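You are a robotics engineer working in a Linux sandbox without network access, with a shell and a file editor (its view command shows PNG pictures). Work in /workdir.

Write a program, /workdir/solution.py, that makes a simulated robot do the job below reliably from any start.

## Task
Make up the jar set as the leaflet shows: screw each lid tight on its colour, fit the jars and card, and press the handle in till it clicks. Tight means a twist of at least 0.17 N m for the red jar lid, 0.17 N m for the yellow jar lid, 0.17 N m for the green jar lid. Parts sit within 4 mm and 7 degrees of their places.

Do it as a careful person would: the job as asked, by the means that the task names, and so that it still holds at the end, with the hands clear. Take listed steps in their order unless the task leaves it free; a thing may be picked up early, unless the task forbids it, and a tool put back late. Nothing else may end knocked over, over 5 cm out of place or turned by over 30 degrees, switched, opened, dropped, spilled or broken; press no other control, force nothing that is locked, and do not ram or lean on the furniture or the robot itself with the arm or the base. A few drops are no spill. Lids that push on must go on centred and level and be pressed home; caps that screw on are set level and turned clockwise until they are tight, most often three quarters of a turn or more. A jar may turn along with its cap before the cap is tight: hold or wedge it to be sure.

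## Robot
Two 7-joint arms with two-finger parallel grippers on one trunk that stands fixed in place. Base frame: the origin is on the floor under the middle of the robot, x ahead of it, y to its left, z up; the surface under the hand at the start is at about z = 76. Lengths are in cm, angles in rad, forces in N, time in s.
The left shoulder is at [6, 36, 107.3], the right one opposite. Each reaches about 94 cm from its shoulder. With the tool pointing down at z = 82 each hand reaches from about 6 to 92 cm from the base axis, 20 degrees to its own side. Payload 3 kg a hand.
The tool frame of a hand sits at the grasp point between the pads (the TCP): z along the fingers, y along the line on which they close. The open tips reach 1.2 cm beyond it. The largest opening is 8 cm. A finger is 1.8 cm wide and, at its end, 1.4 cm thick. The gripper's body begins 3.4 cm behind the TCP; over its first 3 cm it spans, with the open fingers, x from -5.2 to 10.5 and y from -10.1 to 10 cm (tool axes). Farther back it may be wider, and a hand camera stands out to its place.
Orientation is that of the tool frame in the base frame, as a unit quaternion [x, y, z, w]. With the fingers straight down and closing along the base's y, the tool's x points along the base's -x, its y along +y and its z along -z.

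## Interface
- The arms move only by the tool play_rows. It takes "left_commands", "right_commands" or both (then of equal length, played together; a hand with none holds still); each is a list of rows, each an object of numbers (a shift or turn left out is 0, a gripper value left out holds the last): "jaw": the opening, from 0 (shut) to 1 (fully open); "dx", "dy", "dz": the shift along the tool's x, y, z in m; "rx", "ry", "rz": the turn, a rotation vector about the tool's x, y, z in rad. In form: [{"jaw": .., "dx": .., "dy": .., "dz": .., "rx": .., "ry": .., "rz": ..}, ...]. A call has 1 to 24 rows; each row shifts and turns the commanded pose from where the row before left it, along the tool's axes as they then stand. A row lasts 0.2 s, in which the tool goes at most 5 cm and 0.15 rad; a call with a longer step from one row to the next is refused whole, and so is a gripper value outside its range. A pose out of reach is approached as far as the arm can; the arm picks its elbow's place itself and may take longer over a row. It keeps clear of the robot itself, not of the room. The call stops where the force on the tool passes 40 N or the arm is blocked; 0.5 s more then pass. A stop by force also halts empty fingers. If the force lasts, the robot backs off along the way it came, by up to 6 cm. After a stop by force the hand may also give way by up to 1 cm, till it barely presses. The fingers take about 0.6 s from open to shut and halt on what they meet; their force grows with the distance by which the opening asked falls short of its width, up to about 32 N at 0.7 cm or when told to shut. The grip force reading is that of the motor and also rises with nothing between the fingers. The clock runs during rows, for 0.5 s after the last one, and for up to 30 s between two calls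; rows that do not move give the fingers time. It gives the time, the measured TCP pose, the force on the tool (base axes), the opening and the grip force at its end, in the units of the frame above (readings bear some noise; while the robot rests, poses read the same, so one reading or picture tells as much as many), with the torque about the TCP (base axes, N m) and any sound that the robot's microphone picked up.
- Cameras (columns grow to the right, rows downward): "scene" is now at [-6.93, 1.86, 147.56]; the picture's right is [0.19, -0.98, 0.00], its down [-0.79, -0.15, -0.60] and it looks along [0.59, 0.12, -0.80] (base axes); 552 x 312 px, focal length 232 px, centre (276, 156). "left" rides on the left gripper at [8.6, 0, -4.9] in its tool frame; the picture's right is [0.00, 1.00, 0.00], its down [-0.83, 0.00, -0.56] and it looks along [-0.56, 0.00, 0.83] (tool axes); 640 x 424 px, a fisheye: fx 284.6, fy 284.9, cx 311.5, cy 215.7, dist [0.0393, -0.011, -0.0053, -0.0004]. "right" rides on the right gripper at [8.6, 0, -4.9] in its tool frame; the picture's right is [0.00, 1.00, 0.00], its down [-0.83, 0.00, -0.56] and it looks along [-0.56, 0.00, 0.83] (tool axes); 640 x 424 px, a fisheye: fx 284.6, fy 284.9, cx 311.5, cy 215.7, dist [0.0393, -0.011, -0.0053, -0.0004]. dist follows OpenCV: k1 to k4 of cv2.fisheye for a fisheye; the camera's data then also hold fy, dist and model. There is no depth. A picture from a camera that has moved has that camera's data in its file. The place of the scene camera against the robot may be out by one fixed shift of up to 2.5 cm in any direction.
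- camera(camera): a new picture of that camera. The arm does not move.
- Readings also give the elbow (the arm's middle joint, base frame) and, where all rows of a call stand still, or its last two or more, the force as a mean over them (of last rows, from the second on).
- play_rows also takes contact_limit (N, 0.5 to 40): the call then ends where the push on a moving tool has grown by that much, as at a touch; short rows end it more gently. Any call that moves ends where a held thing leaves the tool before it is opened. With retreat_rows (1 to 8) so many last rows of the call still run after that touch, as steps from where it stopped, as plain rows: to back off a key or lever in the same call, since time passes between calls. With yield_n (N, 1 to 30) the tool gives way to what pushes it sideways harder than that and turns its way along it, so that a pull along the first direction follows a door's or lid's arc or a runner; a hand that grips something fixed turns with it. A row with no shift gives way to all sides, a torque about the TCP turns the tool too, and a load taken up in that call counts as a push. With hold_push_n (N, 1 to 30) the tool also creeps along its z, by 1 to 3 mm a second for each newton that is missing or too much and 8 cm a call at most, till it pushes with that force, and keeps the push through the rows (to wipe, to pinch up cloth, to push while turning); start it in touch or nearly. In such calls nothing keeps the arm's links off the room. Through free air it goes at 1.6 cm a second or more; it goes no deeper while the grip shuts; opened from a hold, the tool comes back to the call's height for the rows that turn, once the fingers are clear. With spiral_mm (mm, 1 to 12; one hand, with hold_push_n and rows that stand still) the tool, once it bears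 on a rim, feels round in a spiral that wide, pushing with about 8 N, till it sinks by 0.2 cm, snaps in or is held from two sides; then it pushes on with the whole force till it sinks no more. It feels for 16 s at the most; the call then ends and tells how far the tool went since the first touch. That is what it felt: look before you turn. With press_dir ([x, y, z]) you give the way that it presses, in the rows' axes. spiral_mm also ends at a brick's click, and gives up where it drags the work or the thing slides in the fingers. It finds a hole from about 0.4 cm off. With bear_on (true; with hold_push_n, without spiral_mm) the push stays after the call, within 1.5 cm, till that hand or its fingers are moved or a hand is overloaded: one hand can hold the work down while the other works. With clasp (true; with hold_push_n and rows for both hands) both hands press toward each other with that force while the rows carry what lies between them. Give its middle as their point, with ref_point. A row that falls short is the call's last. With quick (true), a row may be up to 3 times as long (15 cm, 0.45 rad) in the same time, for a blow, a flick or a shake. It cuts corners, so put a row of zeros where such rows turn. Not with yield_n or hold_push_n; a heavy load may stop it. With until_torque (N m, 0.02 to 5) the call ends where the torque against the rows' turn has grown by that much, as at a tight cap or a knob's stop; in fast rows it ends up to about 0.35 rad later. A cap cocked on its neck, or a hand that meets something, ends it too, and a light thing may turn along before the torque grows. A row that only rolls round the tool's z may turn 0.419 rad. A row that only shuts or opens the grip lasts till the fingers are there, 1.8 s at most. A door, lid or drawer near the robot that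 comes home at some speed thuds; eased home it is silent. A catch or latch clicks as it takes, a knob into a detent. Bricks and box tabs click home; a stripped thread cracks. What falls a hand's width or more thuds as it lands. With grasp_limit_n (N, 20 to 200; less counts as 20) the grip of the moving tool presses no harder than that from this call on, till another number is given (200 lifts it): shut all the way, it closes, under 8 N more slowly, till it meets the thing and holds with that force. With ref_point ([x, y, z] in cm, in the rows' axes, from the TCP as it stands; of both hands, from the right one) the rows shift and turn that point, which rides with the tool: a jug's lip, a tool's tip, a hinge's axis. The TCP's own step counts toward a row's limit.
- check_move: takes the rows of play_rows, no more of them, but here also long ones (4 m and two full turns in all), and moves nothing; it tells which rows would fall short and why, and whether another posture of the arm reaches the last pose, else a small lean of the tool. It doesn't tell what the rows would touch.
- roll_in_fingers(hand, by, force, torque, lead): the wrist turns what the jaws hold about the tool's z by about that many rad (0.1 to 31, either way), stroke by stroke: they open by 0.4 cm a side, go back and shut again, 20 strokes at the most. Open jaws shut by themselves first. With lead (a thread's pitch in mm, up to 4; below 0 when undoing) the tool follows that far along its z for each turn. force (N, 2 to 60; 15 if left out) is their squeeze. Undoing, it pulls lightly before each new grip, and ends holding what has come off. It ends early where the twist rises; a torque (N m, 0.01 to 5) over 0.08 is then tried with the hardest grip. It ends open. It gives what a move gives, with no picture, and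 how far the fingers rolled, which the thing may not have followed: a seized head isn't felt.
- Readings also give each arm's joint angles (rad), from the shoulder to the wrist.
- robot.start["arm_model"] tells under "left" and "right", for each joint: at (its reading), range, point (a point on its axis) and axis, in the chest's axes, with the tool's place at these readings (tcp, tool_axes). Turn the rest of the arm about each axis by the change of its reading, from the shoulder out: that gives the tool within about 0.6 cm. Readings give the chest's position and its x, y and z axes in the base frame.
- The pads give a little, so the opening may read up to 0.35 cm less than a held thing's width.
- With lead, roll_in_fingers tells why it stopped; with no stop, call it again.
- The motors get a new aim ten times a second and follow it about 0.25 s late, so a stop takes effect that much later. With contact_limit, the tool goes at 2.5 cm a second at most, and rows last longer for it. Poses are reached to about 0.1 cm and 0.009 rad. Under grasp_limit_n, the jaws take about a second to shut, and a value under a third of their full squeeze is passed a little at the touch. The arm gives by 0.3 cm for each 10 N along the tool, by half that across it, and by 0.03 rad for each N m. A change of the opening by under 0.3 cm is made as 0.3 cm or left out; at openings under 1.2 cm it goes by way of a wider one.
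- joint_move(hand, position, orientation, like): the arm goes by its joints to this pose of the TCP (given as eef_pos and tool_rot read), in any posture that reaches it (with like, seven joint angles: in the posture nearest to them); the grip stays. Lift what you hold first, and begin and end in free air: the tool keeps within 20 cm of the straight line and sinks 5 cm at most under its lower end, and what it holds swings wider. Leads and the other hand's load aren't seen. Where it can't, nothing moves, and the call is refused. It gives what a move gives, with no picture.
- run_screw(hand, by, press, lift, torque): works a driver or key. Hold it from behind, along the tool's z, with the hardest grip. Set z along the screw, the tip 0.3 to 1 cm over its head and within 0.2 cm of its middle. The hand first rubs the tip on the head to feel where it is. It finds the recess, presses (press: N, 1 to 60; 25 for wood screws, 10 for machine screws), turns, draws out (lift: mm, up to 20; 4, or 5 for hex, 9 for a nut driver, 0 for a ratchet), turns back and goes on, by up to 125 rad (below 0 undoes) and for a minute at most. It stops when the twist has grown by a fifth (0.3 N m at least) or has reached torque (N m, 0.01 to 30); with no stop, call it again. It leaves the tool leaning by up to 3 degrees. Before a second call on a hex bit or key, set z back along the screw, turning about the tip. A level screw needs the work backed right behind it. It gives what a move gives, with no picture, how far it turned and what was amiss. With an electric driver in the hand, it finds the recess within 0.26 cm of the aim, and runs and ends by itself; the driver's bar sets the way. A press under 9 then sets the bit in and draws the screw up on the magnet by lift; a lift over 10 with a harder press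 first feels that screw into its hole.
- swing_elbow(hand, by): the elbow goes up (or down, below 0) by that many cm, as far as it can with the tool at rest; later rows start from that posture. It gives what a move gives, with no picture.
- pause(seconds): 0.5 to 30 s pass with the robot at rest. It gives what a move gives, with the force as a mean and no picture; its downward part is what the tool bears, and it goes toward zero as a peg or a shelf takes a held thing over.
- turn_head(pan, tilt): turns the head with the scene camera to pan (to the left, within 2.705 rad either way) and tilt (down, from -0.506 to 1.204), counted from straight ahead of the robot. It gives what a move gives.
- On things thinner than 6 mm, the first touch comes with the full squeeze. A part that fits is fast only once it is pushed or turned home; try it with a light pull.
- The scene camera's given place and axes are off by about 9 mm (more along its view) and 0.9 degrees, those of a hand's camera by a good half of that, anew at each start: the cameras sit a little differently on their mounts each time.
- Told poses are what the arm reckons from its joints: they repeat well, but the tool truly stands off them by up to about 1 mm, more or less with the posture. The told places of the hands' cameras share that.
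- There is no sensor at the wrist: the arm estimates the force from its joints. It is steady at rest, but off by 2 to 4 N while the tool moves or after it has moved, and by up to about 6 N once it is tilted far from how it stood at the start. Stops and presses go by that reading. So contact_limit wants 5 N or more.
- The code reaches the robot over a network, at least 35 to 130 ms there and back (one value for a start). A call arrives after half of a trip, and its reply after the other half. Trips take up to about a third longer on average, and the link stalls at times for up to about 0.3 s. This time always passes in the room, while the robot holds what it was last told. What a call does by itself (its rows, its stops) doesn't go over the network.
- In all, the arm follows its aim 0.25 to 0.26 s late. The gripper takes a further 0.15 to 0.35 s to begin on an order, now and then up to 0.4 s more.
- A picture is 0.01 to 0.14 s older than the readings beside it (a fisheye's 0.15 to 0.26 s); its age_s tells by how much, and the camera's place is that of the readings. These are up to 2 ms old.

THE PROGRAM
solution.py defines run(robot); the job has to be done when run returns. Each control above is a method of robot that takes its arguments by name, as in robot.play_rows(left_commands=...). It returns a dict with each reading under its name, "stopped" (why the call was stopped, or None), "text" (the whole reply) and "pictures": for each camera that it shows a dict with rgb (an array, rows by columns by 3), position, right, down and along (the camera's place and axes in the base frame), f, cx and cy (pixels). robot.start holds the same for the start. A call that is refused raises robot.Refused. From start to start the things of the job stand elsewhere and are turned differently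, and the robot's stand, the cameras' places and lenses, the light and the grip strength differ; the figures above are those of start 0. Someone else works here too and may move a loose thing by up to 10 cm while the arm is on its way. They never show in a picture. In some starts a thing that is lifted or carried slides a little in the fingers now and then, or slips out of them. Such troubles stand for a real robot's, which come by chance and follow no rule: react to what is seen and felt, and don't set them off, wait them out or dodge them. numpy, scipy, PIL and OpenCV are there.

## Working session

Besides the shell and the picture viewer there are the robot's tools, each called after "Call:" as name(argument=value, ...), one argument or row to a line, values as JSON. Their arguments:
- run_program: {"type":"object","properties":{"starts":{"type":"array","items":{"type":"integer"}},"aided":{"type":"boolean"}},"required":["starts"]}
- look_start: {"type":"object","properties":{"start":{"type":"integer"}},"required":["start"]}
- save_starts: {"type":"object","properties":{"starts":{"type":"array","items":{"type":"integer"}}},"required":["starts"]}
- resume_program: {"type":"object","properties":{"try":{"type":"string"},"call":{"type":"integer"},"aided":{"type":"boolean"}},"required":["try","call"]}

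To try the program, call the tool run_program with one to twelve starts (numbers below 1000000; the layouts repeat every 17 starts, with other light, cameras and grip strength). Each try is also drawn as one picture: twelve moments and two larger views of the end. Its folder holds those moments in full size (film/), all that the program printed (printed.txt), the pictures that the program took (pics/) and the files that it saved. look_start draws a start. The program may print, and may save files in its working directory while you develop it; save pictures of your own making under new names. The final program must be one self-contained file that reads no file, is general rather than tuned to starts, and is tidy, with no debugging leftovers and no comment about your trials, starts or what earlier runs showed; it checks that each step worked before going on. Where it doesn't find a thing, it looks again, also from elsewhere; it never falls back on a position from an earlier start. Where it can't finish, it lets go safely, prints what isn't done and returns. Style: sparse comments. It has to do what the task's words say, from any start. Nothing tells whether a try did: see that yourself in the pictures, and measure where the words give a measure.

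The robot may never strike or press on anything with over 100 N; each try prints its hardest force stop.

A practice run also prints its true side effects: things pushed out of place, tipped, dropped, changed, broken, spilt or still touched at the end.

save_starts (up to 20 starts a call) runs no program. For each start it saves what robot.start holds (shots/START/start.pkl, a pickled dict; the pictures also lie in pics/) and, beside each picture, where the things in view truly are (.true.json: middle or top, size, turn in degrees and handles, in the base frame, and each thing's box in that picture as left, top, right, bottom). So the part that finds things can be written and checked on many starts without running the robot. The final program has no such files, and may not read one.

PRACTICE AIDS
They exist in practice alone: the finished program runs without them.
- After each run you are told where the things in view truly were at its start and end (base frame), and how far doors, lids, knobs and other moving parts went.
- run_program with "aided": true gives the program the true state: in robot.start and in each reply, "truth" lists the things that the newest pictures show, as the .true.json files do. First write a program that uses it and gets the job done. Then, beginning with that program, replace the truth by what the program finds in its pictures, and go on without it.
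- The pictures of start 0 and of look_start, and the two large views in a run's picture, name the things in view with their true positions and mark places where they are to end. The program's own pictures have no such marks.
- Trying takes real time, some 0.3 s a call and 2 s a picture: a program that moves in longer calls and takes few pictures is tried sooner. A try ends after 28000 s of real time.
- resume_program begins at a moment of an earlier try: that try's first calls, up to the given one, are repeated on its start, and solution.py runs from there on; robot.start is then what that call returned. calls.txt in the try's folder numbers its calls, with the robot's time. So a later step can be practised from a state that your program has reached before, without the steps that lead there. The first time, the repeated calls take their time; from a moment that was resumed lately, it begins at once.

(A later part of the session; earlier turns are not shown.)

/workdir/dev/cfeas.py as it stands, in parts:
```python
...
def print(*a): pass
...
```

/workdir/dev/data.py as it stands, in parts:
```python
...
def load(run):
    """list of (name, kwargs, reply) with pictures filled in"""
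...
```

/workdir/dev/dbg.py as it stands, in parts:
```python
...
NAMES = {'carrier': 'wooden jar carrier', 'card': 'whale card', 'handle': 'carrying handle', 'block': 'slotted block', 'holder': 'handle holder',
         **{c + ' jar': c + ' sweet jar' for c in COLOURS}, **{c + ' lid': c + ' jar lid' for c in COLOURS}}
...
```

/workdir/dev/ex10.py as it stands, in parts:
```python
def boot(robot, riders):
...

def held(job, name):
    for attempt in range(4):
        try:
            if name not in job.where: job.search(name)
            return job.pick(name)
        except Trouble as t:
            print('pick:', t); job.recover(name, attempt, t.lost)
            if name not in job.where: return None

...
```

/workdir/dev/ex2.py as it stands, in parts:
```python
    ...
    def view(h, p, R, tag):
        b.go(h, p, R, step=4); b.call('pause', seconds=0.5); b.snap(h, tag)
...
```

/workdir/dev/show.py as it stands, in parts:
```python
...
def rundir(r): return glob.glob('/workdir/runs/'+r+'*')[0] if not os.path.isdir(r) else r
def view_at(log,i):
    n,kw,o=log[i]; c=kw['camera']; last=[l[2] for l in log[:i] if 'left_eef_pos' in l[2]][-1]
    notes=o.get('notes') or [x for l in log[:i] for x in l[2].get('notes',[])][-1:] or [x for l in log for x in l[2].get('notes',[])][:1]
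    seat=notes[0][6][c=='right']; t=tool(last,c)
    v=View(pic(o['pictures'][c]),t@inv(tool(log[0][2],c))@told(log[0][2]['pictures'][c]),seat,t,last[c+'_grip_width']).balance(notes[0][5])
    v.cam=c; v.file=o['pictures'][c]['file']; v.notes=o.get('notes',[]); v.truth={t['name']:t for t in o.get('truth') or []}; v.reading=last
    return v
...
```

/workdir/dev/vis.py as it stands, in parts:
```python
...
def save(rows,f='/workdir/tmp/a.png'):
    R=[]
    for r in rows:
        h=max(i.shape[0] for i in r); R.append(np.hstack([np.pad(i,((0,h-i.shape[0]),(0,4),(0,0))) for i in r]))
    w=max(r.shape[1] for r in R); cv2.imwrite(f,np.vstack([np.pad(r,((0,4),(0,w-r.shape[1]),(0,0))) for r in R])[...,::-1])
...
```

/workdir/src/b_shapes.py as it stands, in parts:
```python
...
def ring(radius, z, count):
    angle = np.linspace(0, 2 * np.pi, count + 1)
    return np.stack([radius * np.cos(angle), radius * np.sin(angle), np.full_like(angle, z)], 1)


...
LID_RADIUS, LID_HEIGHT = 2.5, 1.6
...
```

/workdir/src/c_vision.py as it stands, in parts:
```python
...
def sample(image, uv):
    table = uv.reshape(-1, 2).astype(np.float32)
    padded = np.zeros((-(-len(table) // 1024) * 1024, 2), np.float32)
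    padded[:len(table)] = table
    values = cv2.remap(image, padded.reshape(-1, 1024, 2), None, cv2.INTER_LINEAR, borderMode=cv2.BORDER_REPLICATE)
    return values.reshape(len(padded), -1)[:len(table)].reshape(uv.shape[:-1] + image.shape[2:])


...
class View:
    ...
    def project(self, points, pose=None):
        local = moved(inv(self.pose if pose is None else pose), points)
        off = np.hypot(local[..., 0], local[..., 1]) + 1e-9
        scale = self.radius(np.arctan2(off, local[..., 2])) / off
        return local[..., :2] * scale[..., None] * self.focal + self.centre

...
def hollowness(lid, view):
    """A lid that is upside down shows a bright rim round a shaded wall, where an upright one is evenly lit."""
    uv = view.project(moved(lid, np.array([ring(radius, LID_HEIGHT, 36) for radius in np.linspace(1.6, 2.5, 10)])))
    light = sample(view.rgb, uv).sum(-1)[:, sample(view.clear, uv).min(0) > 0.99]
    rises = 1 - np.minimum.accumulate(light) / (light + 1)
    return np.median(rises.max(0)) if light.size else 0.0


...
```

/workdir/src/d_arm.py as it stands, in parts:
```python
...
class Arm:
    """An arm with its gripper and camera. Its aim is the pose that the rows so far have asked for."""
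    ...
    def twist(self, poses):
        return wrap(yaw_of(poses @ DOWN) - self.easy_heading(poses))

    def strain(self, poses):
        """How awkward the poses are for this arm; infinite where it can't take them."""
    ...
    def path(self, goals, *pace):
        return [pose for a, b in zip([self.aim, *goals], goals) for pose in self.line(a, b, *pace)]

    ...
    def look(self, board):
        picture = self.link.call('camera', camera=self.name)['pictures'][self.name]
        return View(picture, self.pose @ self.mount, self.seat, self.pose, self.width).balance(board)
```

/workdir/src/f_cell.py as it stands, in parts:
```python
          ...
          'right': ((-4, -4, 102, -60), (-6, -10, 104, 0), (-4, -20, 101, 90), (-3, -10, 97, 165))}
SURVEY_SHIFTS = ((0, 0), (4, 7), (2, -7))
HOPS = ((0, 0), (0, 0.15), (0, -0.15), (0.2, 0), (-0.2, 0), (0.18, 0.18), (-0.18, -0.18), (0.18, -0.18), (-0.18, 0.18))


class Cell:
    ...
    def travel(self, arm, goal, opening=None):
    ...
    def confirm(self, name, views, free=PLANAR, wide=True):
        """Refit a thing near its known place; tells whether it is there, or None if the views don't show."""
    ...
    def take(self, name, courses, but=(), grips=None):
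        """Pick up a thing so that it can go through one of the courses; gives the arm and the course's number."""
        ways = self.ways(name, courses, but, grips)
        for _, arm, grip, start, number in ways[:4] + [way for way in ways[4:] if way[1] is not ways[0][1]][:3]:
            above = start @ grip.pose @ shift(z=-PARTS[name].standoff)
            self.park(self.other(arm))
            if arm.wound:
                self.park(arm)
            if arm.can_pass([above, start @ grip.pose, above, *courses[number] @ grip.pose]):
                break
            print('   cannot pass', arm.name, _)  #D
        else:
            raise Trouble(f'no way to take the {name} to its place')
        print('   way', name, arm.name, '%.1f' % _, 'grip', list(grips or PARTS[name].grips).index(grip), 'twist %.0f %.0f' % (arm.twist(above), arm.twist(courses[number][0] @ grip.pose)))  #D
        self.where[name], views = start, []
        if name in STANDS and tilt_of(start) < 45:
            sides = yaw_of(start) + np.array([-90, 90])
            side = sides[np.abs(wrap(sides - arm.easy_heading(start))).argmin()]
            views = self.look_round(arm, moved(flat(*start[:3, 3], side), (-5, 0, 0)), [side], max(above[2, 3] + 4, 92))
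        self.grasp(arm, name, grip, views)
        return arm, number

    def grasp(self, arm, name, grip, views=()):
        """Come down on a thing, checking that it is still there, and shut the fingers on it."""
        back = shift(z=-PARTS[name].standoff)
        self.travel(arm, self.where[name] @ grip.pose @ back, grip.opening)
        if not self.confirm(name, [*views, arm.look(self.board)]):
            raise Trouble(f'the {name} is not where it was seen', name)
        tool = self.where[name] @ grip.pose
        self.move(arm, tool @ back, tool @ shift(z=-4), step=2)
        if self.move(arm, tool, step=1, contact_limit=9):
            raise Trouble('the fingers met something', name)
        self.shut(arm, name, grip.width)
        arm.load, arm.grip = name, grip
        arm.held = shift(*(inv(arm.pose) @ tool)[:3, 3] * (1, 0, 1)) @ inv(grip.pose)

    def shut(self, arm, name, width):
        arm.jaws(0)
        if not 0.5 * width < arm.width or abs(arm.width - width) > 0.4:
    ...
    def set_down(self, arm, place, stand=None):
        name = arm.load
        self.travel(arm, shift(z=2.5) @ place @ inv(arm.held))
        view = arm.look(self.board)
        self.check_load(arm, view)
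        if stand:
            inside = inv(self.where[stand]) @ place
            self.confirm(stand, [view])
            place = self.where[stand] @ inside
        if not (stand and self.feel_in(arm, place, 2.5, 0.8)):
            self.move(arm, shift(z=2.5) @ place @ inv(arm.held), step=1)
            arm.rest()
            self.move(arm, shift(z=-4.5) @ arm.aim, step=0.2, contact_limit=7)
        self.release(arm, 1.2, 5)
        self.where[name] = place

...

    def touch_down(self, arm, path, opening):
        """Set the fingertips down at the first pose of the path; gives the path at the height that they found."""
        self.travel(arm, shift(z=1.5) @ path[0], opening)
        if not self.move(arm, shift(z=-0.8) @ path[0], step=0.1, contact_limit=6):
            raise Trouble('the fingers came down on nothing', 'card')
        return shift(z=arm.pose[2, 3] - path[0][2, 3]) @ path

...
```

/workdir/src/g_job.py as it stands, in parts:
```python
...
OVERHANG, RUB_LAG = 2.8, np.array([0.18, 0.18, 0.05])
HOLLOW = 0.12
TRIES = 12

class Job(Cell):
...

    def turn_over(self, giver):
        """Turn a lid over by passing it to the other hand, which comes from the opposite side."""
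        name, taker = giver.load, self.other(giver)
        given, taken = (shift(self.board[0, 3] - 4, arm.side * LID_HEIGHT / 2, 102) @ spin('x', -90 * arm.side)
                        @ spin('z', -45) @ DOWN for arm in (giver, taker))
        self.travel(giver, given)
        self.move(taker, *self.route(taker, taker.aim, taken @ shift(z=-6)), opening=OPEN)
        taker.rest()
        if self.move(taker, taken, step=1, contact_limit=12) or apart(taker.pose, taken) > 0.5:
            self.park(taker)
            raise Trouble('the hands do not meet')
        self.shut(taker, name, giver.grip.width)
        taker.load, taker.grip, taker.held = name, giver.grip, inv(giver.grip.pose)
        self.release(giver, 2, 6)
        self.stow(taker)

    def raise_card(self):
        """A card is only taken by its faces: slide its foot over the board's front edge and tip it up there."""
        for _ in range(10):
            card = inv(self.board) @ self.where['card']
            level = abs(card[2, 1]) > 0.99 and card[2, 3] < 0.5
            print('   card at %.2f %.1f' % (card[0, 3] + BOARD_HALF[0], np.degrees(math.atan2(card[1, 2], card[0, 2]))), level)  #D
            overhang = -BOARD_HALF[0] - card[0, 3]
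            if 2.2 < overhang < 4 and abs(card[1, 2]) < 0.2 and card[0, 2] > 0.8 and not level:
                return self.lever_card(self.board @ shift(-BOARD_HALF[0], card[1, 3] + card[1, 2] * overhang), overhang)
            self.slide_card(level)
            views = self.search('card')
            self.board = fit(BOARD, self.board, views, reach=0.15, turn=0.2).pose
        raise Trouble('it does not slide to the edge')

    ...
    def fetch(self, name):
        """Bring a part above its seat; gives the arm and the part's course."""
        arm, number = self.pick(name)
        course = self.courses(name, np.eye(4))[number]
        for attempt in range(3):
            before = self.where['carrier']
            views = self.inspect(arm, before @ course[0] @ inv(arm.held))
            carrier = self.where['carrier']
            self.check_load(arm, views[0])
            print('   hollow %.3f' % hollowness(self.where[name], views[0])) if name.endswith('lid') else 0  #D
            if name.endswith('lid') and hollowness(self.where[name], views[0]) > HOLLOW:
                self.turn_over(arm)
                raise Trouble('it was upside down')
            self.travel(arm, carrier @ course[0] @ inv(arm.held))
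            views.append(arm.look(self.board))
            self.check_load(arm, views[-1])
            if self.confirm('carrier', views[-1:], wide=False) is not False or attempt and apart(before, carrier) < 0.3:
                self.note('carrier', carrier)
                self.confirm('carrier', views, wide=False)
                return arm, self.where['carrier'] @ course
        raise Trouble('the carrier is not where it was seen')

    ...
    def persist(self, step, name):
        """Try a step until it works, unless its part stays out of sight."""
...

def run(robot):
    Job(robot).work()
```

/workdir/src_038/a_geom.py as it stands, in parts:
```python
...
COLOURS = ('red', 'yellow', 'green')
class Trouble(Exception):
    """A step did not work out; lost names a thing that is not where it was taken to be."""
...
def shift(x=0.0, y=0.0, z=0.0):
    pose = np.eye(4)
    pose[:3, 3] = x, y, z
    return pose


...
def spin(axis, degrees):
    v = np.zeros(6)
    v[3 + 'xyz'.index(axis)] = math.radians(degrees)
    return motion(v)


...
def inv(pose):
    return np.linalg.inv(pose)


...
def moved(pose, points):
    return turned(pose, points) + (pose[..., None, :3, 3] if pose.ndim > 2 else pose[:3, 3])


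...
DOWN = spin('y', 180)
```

View /workdir/tmp/a.png

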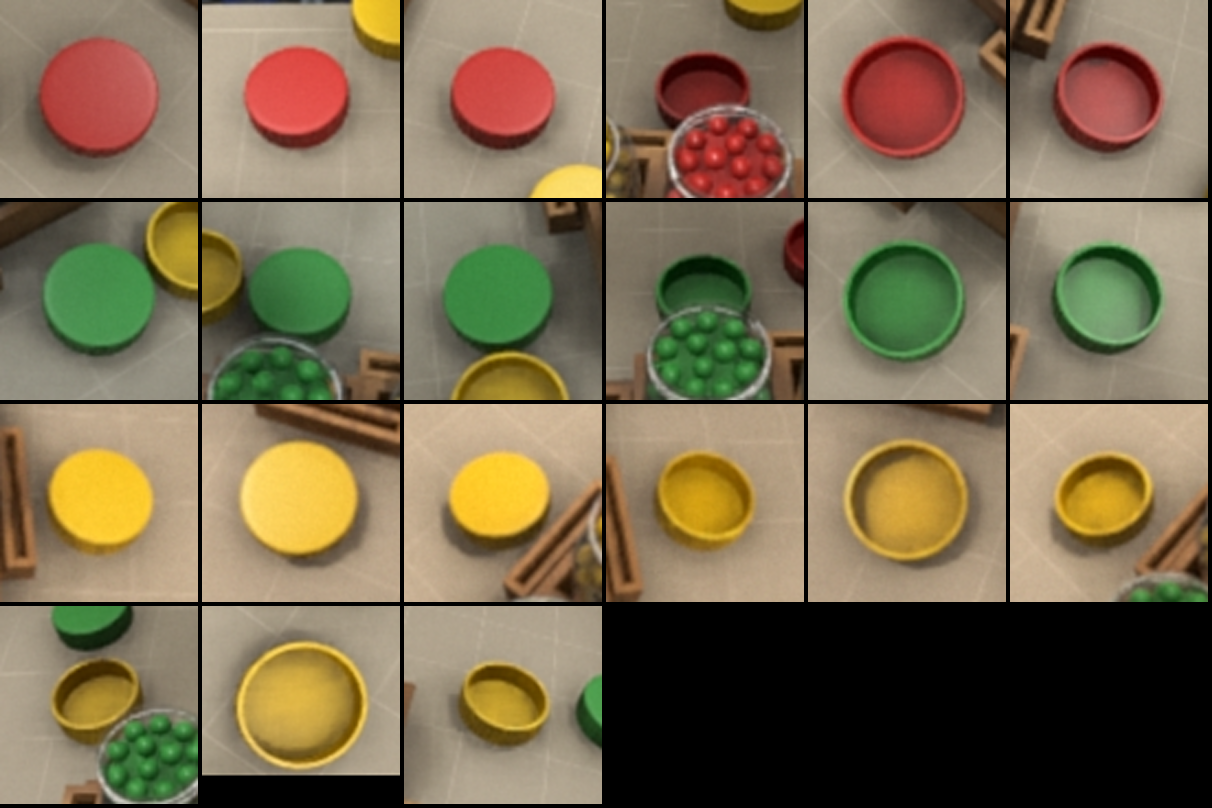

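```bash
cd /workdir && cat > dev/hollow2.py <<'EOF'
import sys,pickle; sys.path.insert(0,'/workdir/dev')
from show import *
res=[]
radii=np.linspace(0.1,2.7,27)
for d in sorted(sum((glob.glob('/workdir/runs/'+p+'*') for p in sys.argv[1:]),[])):
    log=load(d)
    for i,(n,kw,o) in enumerate(log):
        done=set()
        for nt in o.get('notes',[]):
            if n=='camera' and nt[1].endswith('lid') and nt[0] in('confirm','load','refound'):
                idx=[i] if nt[0]!='refound' else [k for k in range(i,0,-1) if log[k][0]=='camera'][:3]
                pose=nt[3] if nt[3] is not None else nt[2]
                t0={t['name']:t for t in o.get('truth') or []}.get(NAMES[nt[1]])
                if not t0 or np.linalg.norm(moved(pose,np.array([0,0,.8]))-t0['centre'])>0.5: continue
                for k in idx:
                    if (k,nt[0],nt[1]) in done: continue
                    done.add((k,nt[0],nt[1]))
                    v=view_at(log,k)
                    uv=v.project(moved(pose,np.array([ring(r,LID_HEIGHT,36) for r in radii])))
                    res.append(dict(tag=nt[0],name=nt[1],tilt=t0['tilt'],run=os.path.basename(d),i=k,rgb=sample(v.rgb,uv),clear=sample(v.clear,uv),z=pose[2,3],file=v.file,uv=uv))
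pickle.dump(res,open('/workdir/tmp/hollow.pkl','wb'))
print(len(res))
EOF
time python dev/hollow2.py 032 038 039 040
cat > tmp/h.py <<'EOF'
import pickle,numpy as np
R=pickle.load(open('/workdir/tmp/hollow.pkl','rb'))
def stat(r,q,lo,hi,mode):
    rgb=r['rgb'][lo:hi]; ok=r['clear'][lo:hi].min(0)>.99
    L=(rgb.max(-1)-rgb.min(-1) if mode=='chroma' else rgb.max(-1))[:,ok]
    if not L.size: return np.nan
    rises=(L-np.minimum.accumulate(L))/(L.max(0)+1)
    return np.percentile(rises.max(0),q)
for mode in('chroma','max'):
  for q in (25,50):
    for lo,hi in((14,25),(14,23)):
      print(mode,q,lo,hi)
      G={}
      for r in R: G.setdefault((r['tag'],r['tilt']>90,r['z']>80),[]).append(stat(r,q,lo,hi,mode))
      for k,v in sorted(G.items()): print('   ',k,len(v),np.nanpercentile(v,(0,10,50,90,100)).round(3))
EOF
python tmp/h.py
```

```text
344
chroma 25 14 25
    ('confirm', False, np.False_) 86 [0.    0.001 0.011 0.067 0.108]
    ('confirm', False, np.True_) 69 [0.    0.    0.004 0.013 0.054]
    ('load', False, np.True_) 138 [0.    0.013 0.051 0.135 0.53 ]
    ('refound', False, np.False_) 33 [0.    0.    0.001 0.026 0.058]
    ('refound', True, np.False_) 18 [0.    0.008 0.098 0.15  0.181]
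chroma 25 14 23
    ('confirm', False, np.False_) 86 [0.    0.001 0.01  0.056 0.108]
    ('confirm', False, np.True_) 69 [0.    0.    0.003 0.011 0.029]
    ('load', False, np.True_) 138 [0.    0.01  0.038 0.094 0.458]
    ('refound', False, np.False_) 33 [0.    0.    0.001 0.026 0.058]
    ('refound', True, np.False_) 18 [0.    0.008 0.091 0.129 0.155]
chroma 50 14 25
    ('confirm', False, np.False_) 86 [0.    0.007 0.023 0.099 0.154]
    ('confirm', False, np.True_) 69 [0.001 0.002 0.009 0.027 0.095]
    ('load', False, np.True_) 138 [0.014 0.055 0.121 0.239 0.653]
    ('refound', False, np.False_) 33 [0.    0.001 0.004 0.064 0.111]
    ('refound', True, np.False_) 18 [0.006 0.035 0.156 0.203 0.272]
chroma 50 14 23
    ('confirm', False, np.False_) 86 [0.    0.007 0.023 0.099 0.154]
    ('confirm', False, np.True_) 69 [0.001 0.002 0.009 0.023 0.053]
    ('load', False, np.True_) 138 [0.013 0.039 0.082 0.135 0.626]
    ('refound', False, np.False_) 33 [0.    0.001 0.004 0.064 0.083]
    ('refound', True, np.False_) 18 [0.006 0.035 0.145 0.186 0.236]
max 25 14 25
    ('confirm', False, np.False_) 86 [0.    0.    0.007 0.022 0.054]
    ('confirm', False, np.True_) 69 [0.    0.002 0.006 0.011 0.024]
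    ('load', False, np.True_) 138 [0.006 0.057 0.103 0.174 0.293]
    ('refound', False, np.False_) 33 [0.    0.    0.001 0.006 0.009]
    ('refound', True, np.False_) 18 [0.041 0.051 0.083 0.239 0.268]
max 25 14 23
    ('confirm', False, np.False_) 86 [0.    0.    0.005 0.017 0.041]
    ('confirm', False, np.True_) 69 [0.    0.002 0.005 0.009 0.013]
    ('load', False, np.True_) 138 [0.004 0.016 0.041 0.072 0.175]
    ('refound', False, np.False_) 33 [0.    0.    0.001 0.004 0.008]
    ('refound', True, np.False_) 18 [0.019 0.034 0.06  0.125 0.151]
max 50 14 25
    ('confirm', False, np.False_) 86 [0.    0.003 0.014 0.041 0.09 ]
    ('confirm', False, np.True_) 69 [0.001 0.004 0.011 0.019 0.035]
    ('load', False, np.True_) 138 [0.044 0.109 0.18  0.284 0.495]
    ('refound', False, np.False_) 33 [0.    0.002 0.004 0.01  0.012]
    ('refound', True, np.False_) 18 [0.146 0.202 0.333 0.421 0.531]
max 50 14 23
    ('confirm', False, np.False_) 86 [0.    0.003 0.012 0.029 0.055]
    ('confirm', False, np.True_) 69 [0.001 0.004 0.008 0.014 0.02 ]
    ('load', False, np.True_) 138 [0.026 0.041 0.07  0.115 0.278]
    ('refound', False, np.False_) 33 [0.    0.002 0.004 0.01  0.012]
    ('refound', True, np.False_) 18 [0.062 0.064 0.203 0.272 0.391]
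real	0m12.565s
user	0m11.541s
sys	0m1.264s
```

```bash
cd /workdir && cat > tmp/h2.py <<'EOF'
import pickle,numpy as np,cv2,sys
sys.path.insert(0,'/workdir/dev')
from vis import save
R=pickle.load(open('/workdir/tmp/hollow.pkl','rb'))
def stat(r,q=50,lo=14,hi=25):
    rgb=r['rgb'][lo:hi]; ok=r['clear'][lo:hi].min(0)>.99
    L=rgb.max(-1)[:,ok]
    if not L.size: return 0
    return np.percentile(((L-np.minimum.accumulate(L))/(L.max(0)+1)).max(0),q)
rows=[]
for tag in('confirm','load'):
    S=sorted([r for r in R if r['tag']==tag],key=lambda r:-stat(r))[:12:2]
    row=[]
    for r in S:
        c=r['uv'][0].mean(0).astype(int); h=int(np.ptp(r['uv'][-1,:,0])*.6)
        im=np.pad(cv2.imread(r['file'])[...,::-1],((h,h),(h,h),(0,0)))[c[1]:c[1]+2*h,c[0]:c[0]+2*h]
        im=np.ascontiguousarray(cv2.resize(im,(200,200),interpolation=cv2.INTER_CUBIC)); cv2.putText(im,'%.2f'%stat(r),(3,15),0,.5,(255,255,255),1); row.append(im)
    rows.append(row)
save(rows)
EOF
python tmp/h2.py
```

```text
(no output)
```

View /workdir/tmp/a.png

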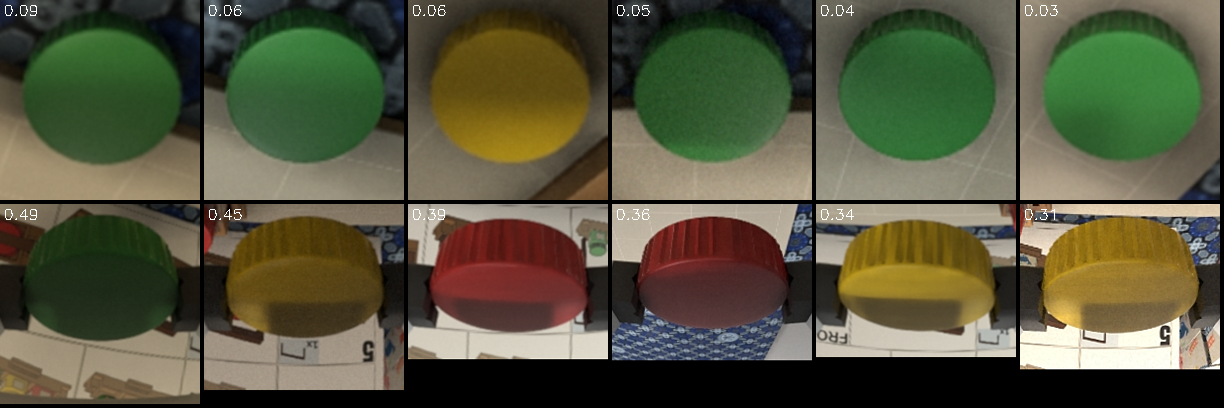

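```bash
cd /workdir && python - <<'EOF'
import re
p='src/c_vision.py'; s=open(p).read()
s=s.replace("""for radius in np.linspace(1.6, 2.5, 10)])))
    light = sample(view.rgb, uv).sum(-1)[:, sample(view.clear, uv).min(0) > 0.99]""","""for radius in np.linspace(1.8, 2.5, 8)])))
    light = sample(view.rgb, uv).max(-1)[:, sample(view.clear, uv).min(0) > 0.99]""")
open(p,'w').write(s)
p='src/g_job.py'; s=open(p).read()
a=s.index("    def turn_over(self, giver):"); b=s.index("    def raise_card(self):")
turn=s[a:b]; s=s[:a]+s[b:]
a=s.index("            print('   hollow"); b=s.index("            self.travel(arm, carrier @ course[0] @ inv(arm.held))")
s=s[:a]+s[b:]
s=s.replace("HOLLOW = 0.12\n","")
open(p,'w').write(s)
p='src/f_cell.py'; s=open(p).read()
s=s.replace("""        self.grasp(arm, name, grip, views)
        return arm, number
""","""        view = self.grasp(arm, name, grip, views)
        print('   hollow %.3f' % hollowness(self.where[name], view)) if name.endswith('lid') else 0  #D
        if name.endswith('lid') and hollowness(self.where[name], view) > HOLLOW:
            self.turn_over(arm)
            raise Trouble('it was upside down')
        return arm, number
""")
s=s.replace('''        """Come down on a thing, checking that it is still there, and shut the fingers on it."""''','''        """Come down on a thing that is still there and shut the fingers on it; gives the last picture of it."""''')
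s=s.replace("""        if not self.confirm(name, [*views, arm.look(self.board)]):
""","""        view = arm.look(self.board)
        if not self.confirm(name, [*views, view]):
""")
s=s.replace("""@ inv(grip.pose)

    def shut""","""@ inv(grip.pose)
        return view

    def shut""")
s=s.replace("    def touch_down(self",turn+"    def touch_down(self")
s=s.replace("SURVEY_SHIFTS = ((0, 0), (4, 7), (2, -7))\n","SURVEY_SHIFTS = ((0, 0), (4, 7), (2, -7))\nHOLLOW = 0.12\n")
open(p,'w').write(s)
EOF
python - <<'EOF'
src=open('/workdir/dev/ex10.py').read()
open('/workdir/dev/ex11.py','w').write(src[:src.index('def held')]+'''
def run(robot):
    job = boot(robot, [f'{c} jar' for c in COLOURS])
    for c in COLOURS:
        print(c, job.persist(job.screw_lid, c + ' lid'))
''')
EOF
./exp.sh ex11; tail -3 runs/039_start302/calls.txt; grep LANDED runs/039_start302/debug.txt runs/040_start309/debug.txt; python - <<'EOF'
import sys; sys.path.insert(0,'/workdir/dev')
from show import *
log=load(rundir('039')); print(len(log)); board=[x for l in log for x in l[2].get('notes',[])][0][5]; print(board[:3,3])
class L: reading=None
class Lk:
    reading=dict(log[0][2]); 
for c in('left','right'): Lk.reading['pictures'][c]=Lk.reading['pictures'][c]
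for name in('left','right'):
    a=Arm(Lk,name)
    for h in (-90,-60,-45,-30,0,30,45,60,90,135,180,-135):
        p=shift(board[0,3]-4,a.side*.8,102)@spin('x',-90*a.side)@spin('z',h)@DOWN
        print(name,h,p[:3,2].round(2),p[:3,0].round(2),a.strain(p).round(2),a.twist(p).round())
EOF
```

```text
1906 solution.py
286 516.1 s play_rows
287 517.2 s pause
288 517.3 s camera
runs/039_start302/debug.txt:[58] LANDED red lid 9 21 [52.7, 8.6, 77.7] 0 in carrier [ -2.54 -11.78   0.8 ] (-0.02 -0.02 0.00 0.0 0.0)
runs/039_start302/debug.txt:[79] LANDED red lid 21 22 [51.6, 21.1, 77.7] 0 in carrier [-15.03 -12.89   0.8 ] (-0.08 -0.11 0.00 0.0 0.0)
runs/039_start302/debug.txt:[103] LANDED red lid 15 17 [56.0, 10.7, 77.7] 180 in carrier [-4.64 -8.48  0.8 ] (0.06 -0.03 0.00 0.0 -180.0)
runs/039_start302/debug.txt:[127] LANDED yellow lid 16 18 [56.1, -6.4, 77.7] 180 in carrier [12.46 -8.37  0.8 ] (0.04 0.13 0.00 0.0 -180.0)
runs/039_start302/debug.txt:[151] LANDED green lid 14 23 [56.4, -0.9, 77.7] 0 in carrier [ 6.96 -8.07  0.8 ] (-0.09 0.00 0.00 0.0 0.0)
runs/039_start302/debug.txt:[187] LANDED green lid 13 16 [59.1, 3.5, 77.7] 180 in carrier [ 6.58 -8.27  0.8 ] (0.13 -0.04 0.00 0.0 -180.0)
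runs/040_start309/debug.txt:[62] LANDED red lid 19 22 [44.1, 6.5, 77.7] 0 in carrier [-0.59 10.55  0.8 ] (-0.06 0.01 0.00 0.0 0.0)
runs/040_start309/debug.txt:[88] LANDED red lid 1 24 [44.1, 6.5, 77.7] 0 in carrier [-0.59 10.55  0.8 ] (0.01 0.00 0.00 0.0 0.0)
runs/040_start309/debug.txt:[115] LANDED red lid 17 24 [50.3, 7.2, 77.7] 0 in carrier [-6.49  8.53  0.8 ] (-0.04 -0.07 0.00 0.0 0.0)
runs/040_start309/debug.txt:[144] LANDED red lid 16 25 [51.1, 8.8, 77.7] 0 in carrier [-6.93  6.79  0.8 ] (-0.02 -0.00 0.00 0.0 0.0)
runs/040_start309/debug.txt:[184] LANDED red lid 22 25 [60.1, 9.8, 77.7] 180 in carrier [-10.56   8.36   0.8 ] (-0.08 0.08 0.00 0.0 -180.0)
runs/040_start309/debug.txt:[205] LANDED yellow lid 5 22 [53.9, 28.7, 77.7] 0 in carrier [ -6.54 -11.12   0.8 ] (-0.05 -0.02 0.00 0.0 0.0)
runs/040_start309/debug.txt:[225] LANDED yellow lid 15 22 [47.9, 25.5, 77.7] 0 in carrier [-0.22 -8.63  0.8 ] (-0.01 0.03 0.00 0.0 0.0)
runs/040_start309/debug.txt:[246] LANDED yellow lid 23 25 [46.6, 26.2, 77.7] 180 in carrier [ 0.99 -9.47  0.8 ] (-0.13 -0.05 0.00 0.0 -180.0)
runs/040_start309/debug.txt:[267] LANDED green lid 3 17 [47.0, -0.4, 77.7] 0 in carrier [ 3.62 17.    0.8 ] (-0.01 -0.09 0.00 0.0 0.0)
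runs/040_start309/debug.txt:[288] LANDED green lid 15 17 [46.1, -2.6, 77.7] 180 in carrier [ 4.76 19.09  0.8 ] (0.01 0.09 0.00 0.0 -180.0)
188
[60.48  5.91 76.9 ]
left -90 [ 0. -1. -0.] [-0.  0. -1.] inf -29.0
left -60 [ 0. -1. -0.] [-0.5   0.   -0.87] inf 1.0
left -45 [ 0. -1. -0.] [-0.71  0.   -0.71] inf 16.0
left -30 [ 0. -1. -0.] [-0.87 -0.   -0.5 ] inf 31.0
left 0 [ 0. -1. -0.] [-1. -0. -0.] inf 61.0
left 30 [ 0. -1. -0.] [-0.87 -0.    0.5 ] inf 91.0
left 45 [ 0. -1. -0.] [-0.71 -0.    0.71] inf 106.0
left 60 [ 0. -1. -0.] [-0.5  -0.    0.87] inf 121.0
left 90 [ 0. -1. -0.] [-0. -0.  1.] inf 151.0
left 135 [-0. -1. -0.] [ 0.71 -0.    0.71] inf -164.0
left 180 [-0. -1. -0.] [ 1. -0.  0.] inf -119.0
left -135 [-0. -1. -0.] [ 0.71  0.   -0.71] inf -74.0
right -90 [ 0.  1. -0.] [-0.  0.  1.] inf -151.0
right -60 [ 0.  1. -0.] [-0.5   0.    0.87] inf -121.0
right -45 [ 0.  1. -0.] [-0.71  0.    0.71] inf -106.0
right -30 [ 0.  1. -0.] [-0.87  0.    0.5 ] inf -91.0
right 0 [ 0.  1. -0.] [-1.  0. -0.] inf -61.0
right 30 [ 0.  1. -0.] [-0.87  0.   -0.5 ] inf -31.0
right 45 [ 0.  1. -0.] [-0.71 -0.   -0.71] inf -16.0
right 60 [ 0.  1. -0.] [-0.5  -0.   -0.87] inf -1.0
right 90 [ 0.  1. -0.] [-0. -0. -1.] inf 29.0
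right 135 [-0.  1. -0.] [ 0.71 -0.   -0.71] inf 74.0
right 180 [-0.  1. -0.] [ 1.  0. -0.] inf 119.0
right -135 [-0.  1. -0.] [0.71 0.   0.71] inf 164.0
```

Call:
resume_program(
  try="039_start302",
  call=187,
  aided=true,
)

```text
start 302: the program ran to its end; ended at 981 s after 407 calls; force stops 0; side effects: none; picture: runs/041_start302/film.png
truly, at the start (base frame, cm): wooden jar carrier middle [63.6, 6.0, 78.4], turned -90.0 degrees; red sweet jar middle [72.2, 22.8, 80.5], turned 105.0 degrees; yellow sweet jar middle [52.4, 4.4, 80.5], turned 157.0 degrees; green sweet jar middle [44.1, 25.7, 80.2], turned -77.0 degrees; whale card middle [70.0, -15.0, 79.7], turned -90.0 degrees; red jar lid middle [44.1, 0.0, 77.3], turned -133.0 degrees; yellow jar lid middle [47.5, 13.7, 77.7], turned 39.0 degrees; green jar lid middle [49.0, -8.1, 77.7], turned 7.0 degrees; carrying handle middle [61.5, -26.5, 83.8], turned 0.0 degrees; gift with a red bow middle [86.0, 35.7, 85.9], turned -89.0 degrees; handle holder middle [61.5, -26.5, 77.9], turned 0.0 degrees; maroon gift middle [86.1, 35.9, 79.2], turned -91.0 degrees; beige work board middle [60.5, 6.0, 76.4], turned -90.0 degrees; slotted block middle [70.0, -15.0, 77.7], turned -90.0 degrees; leaflet middle [87.5, 1.0, 89.3], turned -90.0 degrees
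truly, at the end (base frame, cm): wooden jar carrier middle [63.7, 6.1, 78.4], turned -93.0 degrees; red sweet jar middle [65.0, 12.6, 81.3], turned 87.0 degrees; yellow sweet jar middle [64.6, 6.0, 81.3], turned 175.0 degrees; green sweet jar middle [64.3, -0.5, 81.3], turned -95.0 degrees; whale card middle [70.0, -15.0, 79.7], turned -90.0 degrees; red jar lid middle [51.7, 20.5, 79.4], turned 139.0 degrees; yellow jar lid middle [64.6, 6.0, 84.5], turned -42.0 degrees; green jar lid middle [64.3, -0.5, 84.5], turned -68.0 degrees; carrying handle middle [61.5, -26.5, 83.8], turned 0.0 degrees; beige work board middle [60.5, 6.0, 76.4], turned -90.0 degrees; slotted block middle [70.0, -15.0, 77.7], turned -90.0 degrees; handle holder middle [61.5, -26.5, 77.9], turned 0.0 degrees; leaflet middle [87.5, 1.0, 89.3], turned -90.0 degrees
truly, parts that move: upper blank right front tab turns from 90 (shut) to 0 (open) degrees: -0 at the start, -0 to -0 on the way, -0 at the end; lower blank right front tab turns from 90 (shut) to 0 (open) degrees: -0 at the start, -0 to -0 on the way, -0 at the end
[63] red lid: the red lid is not to be seen
[92] red lid: the red lid is not to be seen
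[130] red lid: the red lid is not where it was seen
[173] red lid: the red lid is not to be seen
[204] red lid: the red lid is not to be seen
[204] red False
[304] yellow True
[407] green True
```

```bash
cd /workdir && grep -v screw runs/041_start302/debug.txt | cut -c1-150 | awk 'NR>14' | grep -v refit | head -120
```

```text
[32]    found carrier was (-0.04 -0.04 -0.00 0.1 0.0)
[32]    found red jar was (-0.03 -0.09 0.05 -0.9 0.0)
[32]    found yellow jar was (-0.13 -0.04 0.05 1.1 0.0)
[32]    found green jar was (-0.02 0.01 0.05 0.1 0.0)
[32]    found holder was (-0.04 -0.08 0.05 0.1 0.0)
[32]    found block was (0.01 -0.04 0.05 0.1 0.0)
[32]    found card was (0.01 -0.07 -0.00 0.1 0.0)
[32]    found handle was (-0.06 -0.01 -0.00 -0.1 0.0)
[32]    found yellow lid was (-0.04 -0.02 0.00 0.0 0.0)
[32]    found green lid was (-0.01 -0.03 0.00 0.0 0.0)
[63]    confirm red lid was (12.77 -7.89 5.15 0.0 -90.0) fit (12.83 -7.98 5.18 0.0 -89.9) sh 0.45 n 80 lk 0.25
[63]    confirm red lid was (12.77 -7.89 5.75 0.0 -90.0) fit (12.70 -7.99 5.64 0.0 -89.8) sh 0.46 n 82 lk 0.39
[63]    found carrier was (-0.04 -0.04 -0.00 0.1 0.0)
[63]    found red jar was (-0.03 -0.09 0.05 -0.9 0.0)
[63]    found yellow jar was (-0.13 -0.04 0.05 1.1 0.0)
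[63]    found green jar was (-0.02 0.01 0.05 0.1 0.0)
[63]    found holder was (-0.04 -0.08 0.05 0.1 0.0)
[63]    found block was (0.01 -0.04 0.05 0.1 0.0)
[63]    found card was (0.01 -0.07 -0.00 0.1 0.0)
[63]    found handle was (-0.06 -0.01 -0.00 -0.1 0.0)
[63]    found yellow lid was (-0.04 -0.02 0.00 0.0 0.0)
[63]    found green lid was (-0.01 -0.03 0.00 0.0 0.0)
[63] red lid: the red lid is not to be seen
[92]    confirm red lid was (12.77 -7.89 5.15 0.0 -90.0) fit (12.89 -8.04 5.18 0.0 -89.8) sh 0.38 n 68 lk 0.26
[92]    confirm red lid was (12.77 -7.89 5.75 0.0 -90.0) fit (12.82 -8.15 5.74 0.0 -89.5) sh 0.35 n 65 lk 0.40
[92]    found carrier was (-0.04 -0.04 -0.00 0.1 0.0)
[92]    found red jar was (-0.03 -0.09 0.05 -0.9 0.0)
[92]    found yellow jar was (-0.13 -0.04 0.05 1.1 0.0)
[92]    found green jar was (-0.02 0.01 0.05 0.1 0.0)
[92]    found holder was (-0.04 -0.08 0.05 0.1 0.0)
[92]    found block was (0.01 -0.04 0.05 0.1 0.0)
[92]    found card was (0.01 -0.07 -0.00 0.1 0.0)
[92]    found handle was (-0.06 -0.01 -0.00 -0.1 0.0)
[92]    found yellow lid was (-0.04 -0.02 0.00 0.0 0.0)
[92]    found green lid was (-0.01 -0.03 0.00 0.0 0.0)
[92] red lid: the red lid is not to be seen
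[123]    confirm red lid was (12.77 -7.89 5.15 0.0 -90.0) fit (12.87 -7.84 5.17 0.0 -89.8) sh 0.39 n 72 lk 0.29
[123]    confirm red lid was (12.77 -7.89 5.75 0.0 -90.0) fit (12.62 -7.71 5.70 0.0 -89.9) sh 0.36 n 67 lk 0.40
[123]    found carrier was (-0.04 -0.04 -0.00 0.1 0.0)
[123]    found red jar was (-0.03 -0.09 0.05 -0.9 0.0)
[123]    found yellow jar was (-0.13 -0.04 0.05 1.1 0.0)
[123]    found green jar was (-0.02 0.01 0.05 0.1 0.0)
[123]    found holder was (-0.04 -0.08 0.05 0.1 0.0)
[123]    found block was (0.01 -0.04 0.05 0.1 0.0)
[123]    found card was (0.01 -0.07 -0.00 0.1 0.0)
[123]    found handle was (-0.06 -0.01 -0.00 -0.1 0.0)
[123]    found yellow lid was (-0.04 -0.02 0.00 0.0 0.0)
[123]    found green lid was (-0.01 -0.03 0.00 0.0 0.0)
[123]    found red lid was (-0.23 -0.29 0.15 0.0 -71.0)
[127]    way red lid left 1.4 grip 0 twist 78 22
[130]    confirm red lid was (-0.23 -0.29 0.15 0.0 -71.0) fit (-0.23 -0.45 0.15 0.0 -71.0) sh 0.40 n 12 lk 0.63
[130] red lid: the red lid is not where it was seen
[146]    confirm red lid was (12.77 -7.89 5.15 0.0 -90.0) fit (12.64 -7.85 5.10 0.0 -89.6) sh 0.47 n 34 lk 0.25
[146]    confirm red lid was (12.77 -7.89 5.75 0.0 -90.0) fit (12.66 -7.95 5.68 0.0 -89.7) sh 0.53 n 38 lk 0.40
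[173]    confirm red lid was (12.77 -7.89 5.15 0.0 -90.0) fit (12.74 -8.01 5.16 0.0 -89.4) sh 0.49 n 88 lk 0.27
[173]    confirm red lid was (12.77 -7.89 5.75 0.0 -90.0) fit (12.70 -7.97 5.62 0.0 -89.7) sh 0.39 n 69 lk 0.40
[173]    found carrier was (-0.04 -0.04 -0.00 0.1 0.0)
[173]    found red jar was (-0.03 -0.09 0.05 -0.9 0.0)
[173]    found yellow jar was (-0.13 -0.04 0.05 1.1 0.0)
[173]    found green jar was (-0.02 0.01 0.05 0.1 0.0)
[173]    found holder was (-0.04 -0.08 0.05 0.1 0.0)
[173]    found block was (0.01 -0.04 0.05 0.1 0.0)
[173]    found card was (0.01 -0.07 -0.00 0.1 0.0)
[173]    found handle was (-0.06 -0.01 -0.00 -0.1 0.0)
[173]    found yellow lid was (-0.04 -0.02 0.00 0.0 0.0)
[173]    found green lid was (-0.01 -0.03 0.00 0.0 0.0)
[173] red lid: the red lid is not to be seen
[204]    confirm red lid was (12.77 -7.89 5.15 0.0 -90.0) fit (12.92 -8.02 5.16 0.0 -89.8) sh 0.40 n 71 lk 0.27
[204]    confirm red lid was (12.77 -7.89 5.75 0.0 -90.0) fit (12.84 -8.10 5.80 0.0 -89.5) sh 0.37 n 67 lk 0.41
[204]    found carrier was (-0.04 -0.04 -0.00 0.1 0.0)
[204]    found red jar was (-0.03 -0.09 0.05 -0.9 0.0)
[204]    found yellow jar was (-0.13 -0.04 0.05 1.1 0.0)
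[204]    found green jar was (-0.02 0.01 0.05 0.1 0.0)
[204]    found holder was (-0.04 -0.08 0.05 0.1 0.0)
[204]    found block was (0.01 -0.04 0.05 0.1 0.0)
[204]    found card was (0.01 -0.07 -0.00 0.1 0.0)
[204]    found handle was (-0.06 -0.01 -0.00 -0.1 0.0)
[204]    found yellow lid was (-0.04 -0.02 0.00 0.0 0.0)
[204]    found green lid was (-0.01 -0.03 0.00 0.0 0.0)
[204] red lid: the red lid is not to be seen
[204] red False
[208]    way yellow lid left 1.2 grip 0 twist 16 27
[211]    confirm yellow lid was (-0.04 -0.02 0.00 0.0 0.0) fit (-0.02 -0.03 0.00 0.0 0.0) sh 1.00 n 30 lk 0.89
[214]    hollow 0.010
[217]    confirm carrier was (-0.04 -0.04 -0.00 0.1 0.0) fit (-0.06 0.01 -0.00 -0.0 0.0) sh 0.81 n 97 lk 0.62
[217]    load yellow lid was (-0.01 -0.05 -0.03 0.0 0.3) fit (-0.01 -0.06 0.02 0.0 0.6) sh 1.00 n 23 lk 0.00
[220]    load yellow lid was (0.05 -0.02 -0.01 0.0 0.2) fit (0.03 0.00 0.06 0.0 0.6) sh 1.00 n 23 lk 0.00
[220]    confirm carrier was (-0.06 0.01 -0.00 -0.0 0.0) fit (-0.02 0.04 -0.00 -0.0 0.0) sh 0.80 n 80 lk 0.58
[220]    confirm carrier was (-0.06 0.01 -0.00 -0.0 0.0) fit (-0.04 0.02 -0.00 -0.1 0.0) sh 0.82 n 182 lk 0.63
[223]    short -0.05 (0, 0) 
[304]    confirm carrier was (0.06 0.12 -0.00 0.9 0.0) fit (-0.00 0.10 -0.00 0.1 0.0) sh 0.82 n 101 lk 0.58
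[304]    confirm yellow lid was (0.07 0.08 0.05 0.0 0.0) fit (-0.02 0.05 0.06 0.0 0.0) sh 1.00 n 24 lk 0.79
[304] yellow True
[307]    way green lid left 1.2 grip 0 twist 26 31
[310]    confirm green lid was (-0.01 -0.03 0.00 0.0 0.0) fit (0.00 -0.03 0.00 0.0 0.0) sh 0.97 n 29 lk 0.89
[313]    hollow 0.082
[316]    confirm carrier was (-0.00 0.10 -0.00 0.1 0.0) fit (0.01 0.03 -0.00 0.1 0.0) sh 0.94 n 106 lk 0.65
[316]    load green lid was (-0.02 -0.07 0.01 0.0 0.3) fit (-0.02 -0.13 0.02 0.0 0.8) sh 1.00 n 22 lk 0.00
[319]    load green lid was (0.01 -0.04 0.02 0.0 -0.7) fit (0.00 -0.03 0.08 0.0 -0.8) sh 0.95 n 21 lk 0.00
[319]    confirm carrier was (0.01 0.03 -0.00 0.1 0.0) fit (0.01 0.04 -0.00 0.2 0.0) sh 0.72 n 91 lk 0.57
[319]    confirm carrier was (0.01 0.03 -0.00 0.1 0.0) fit (0.01 0.04 -0.00 0.2 0.0) sh 0.84 n 201 lk 0.64
[322]    short -0.10 (0, 0) 
[407]    confirm carrier was (-0.19 -0.06 -0.00 2.2 0.0) fit (0.03 -0.04 -0.00 -0.4 0.0) sh 0.92 n 96 lk 0.70
[407]    confirm green lid was (0.01 -0.08 0.05 0.0 0.0) fit (-0.06 -0.06 0.06 0.0 0.0) sh 1.00 n 24 lk 0.85
[407] green True
```

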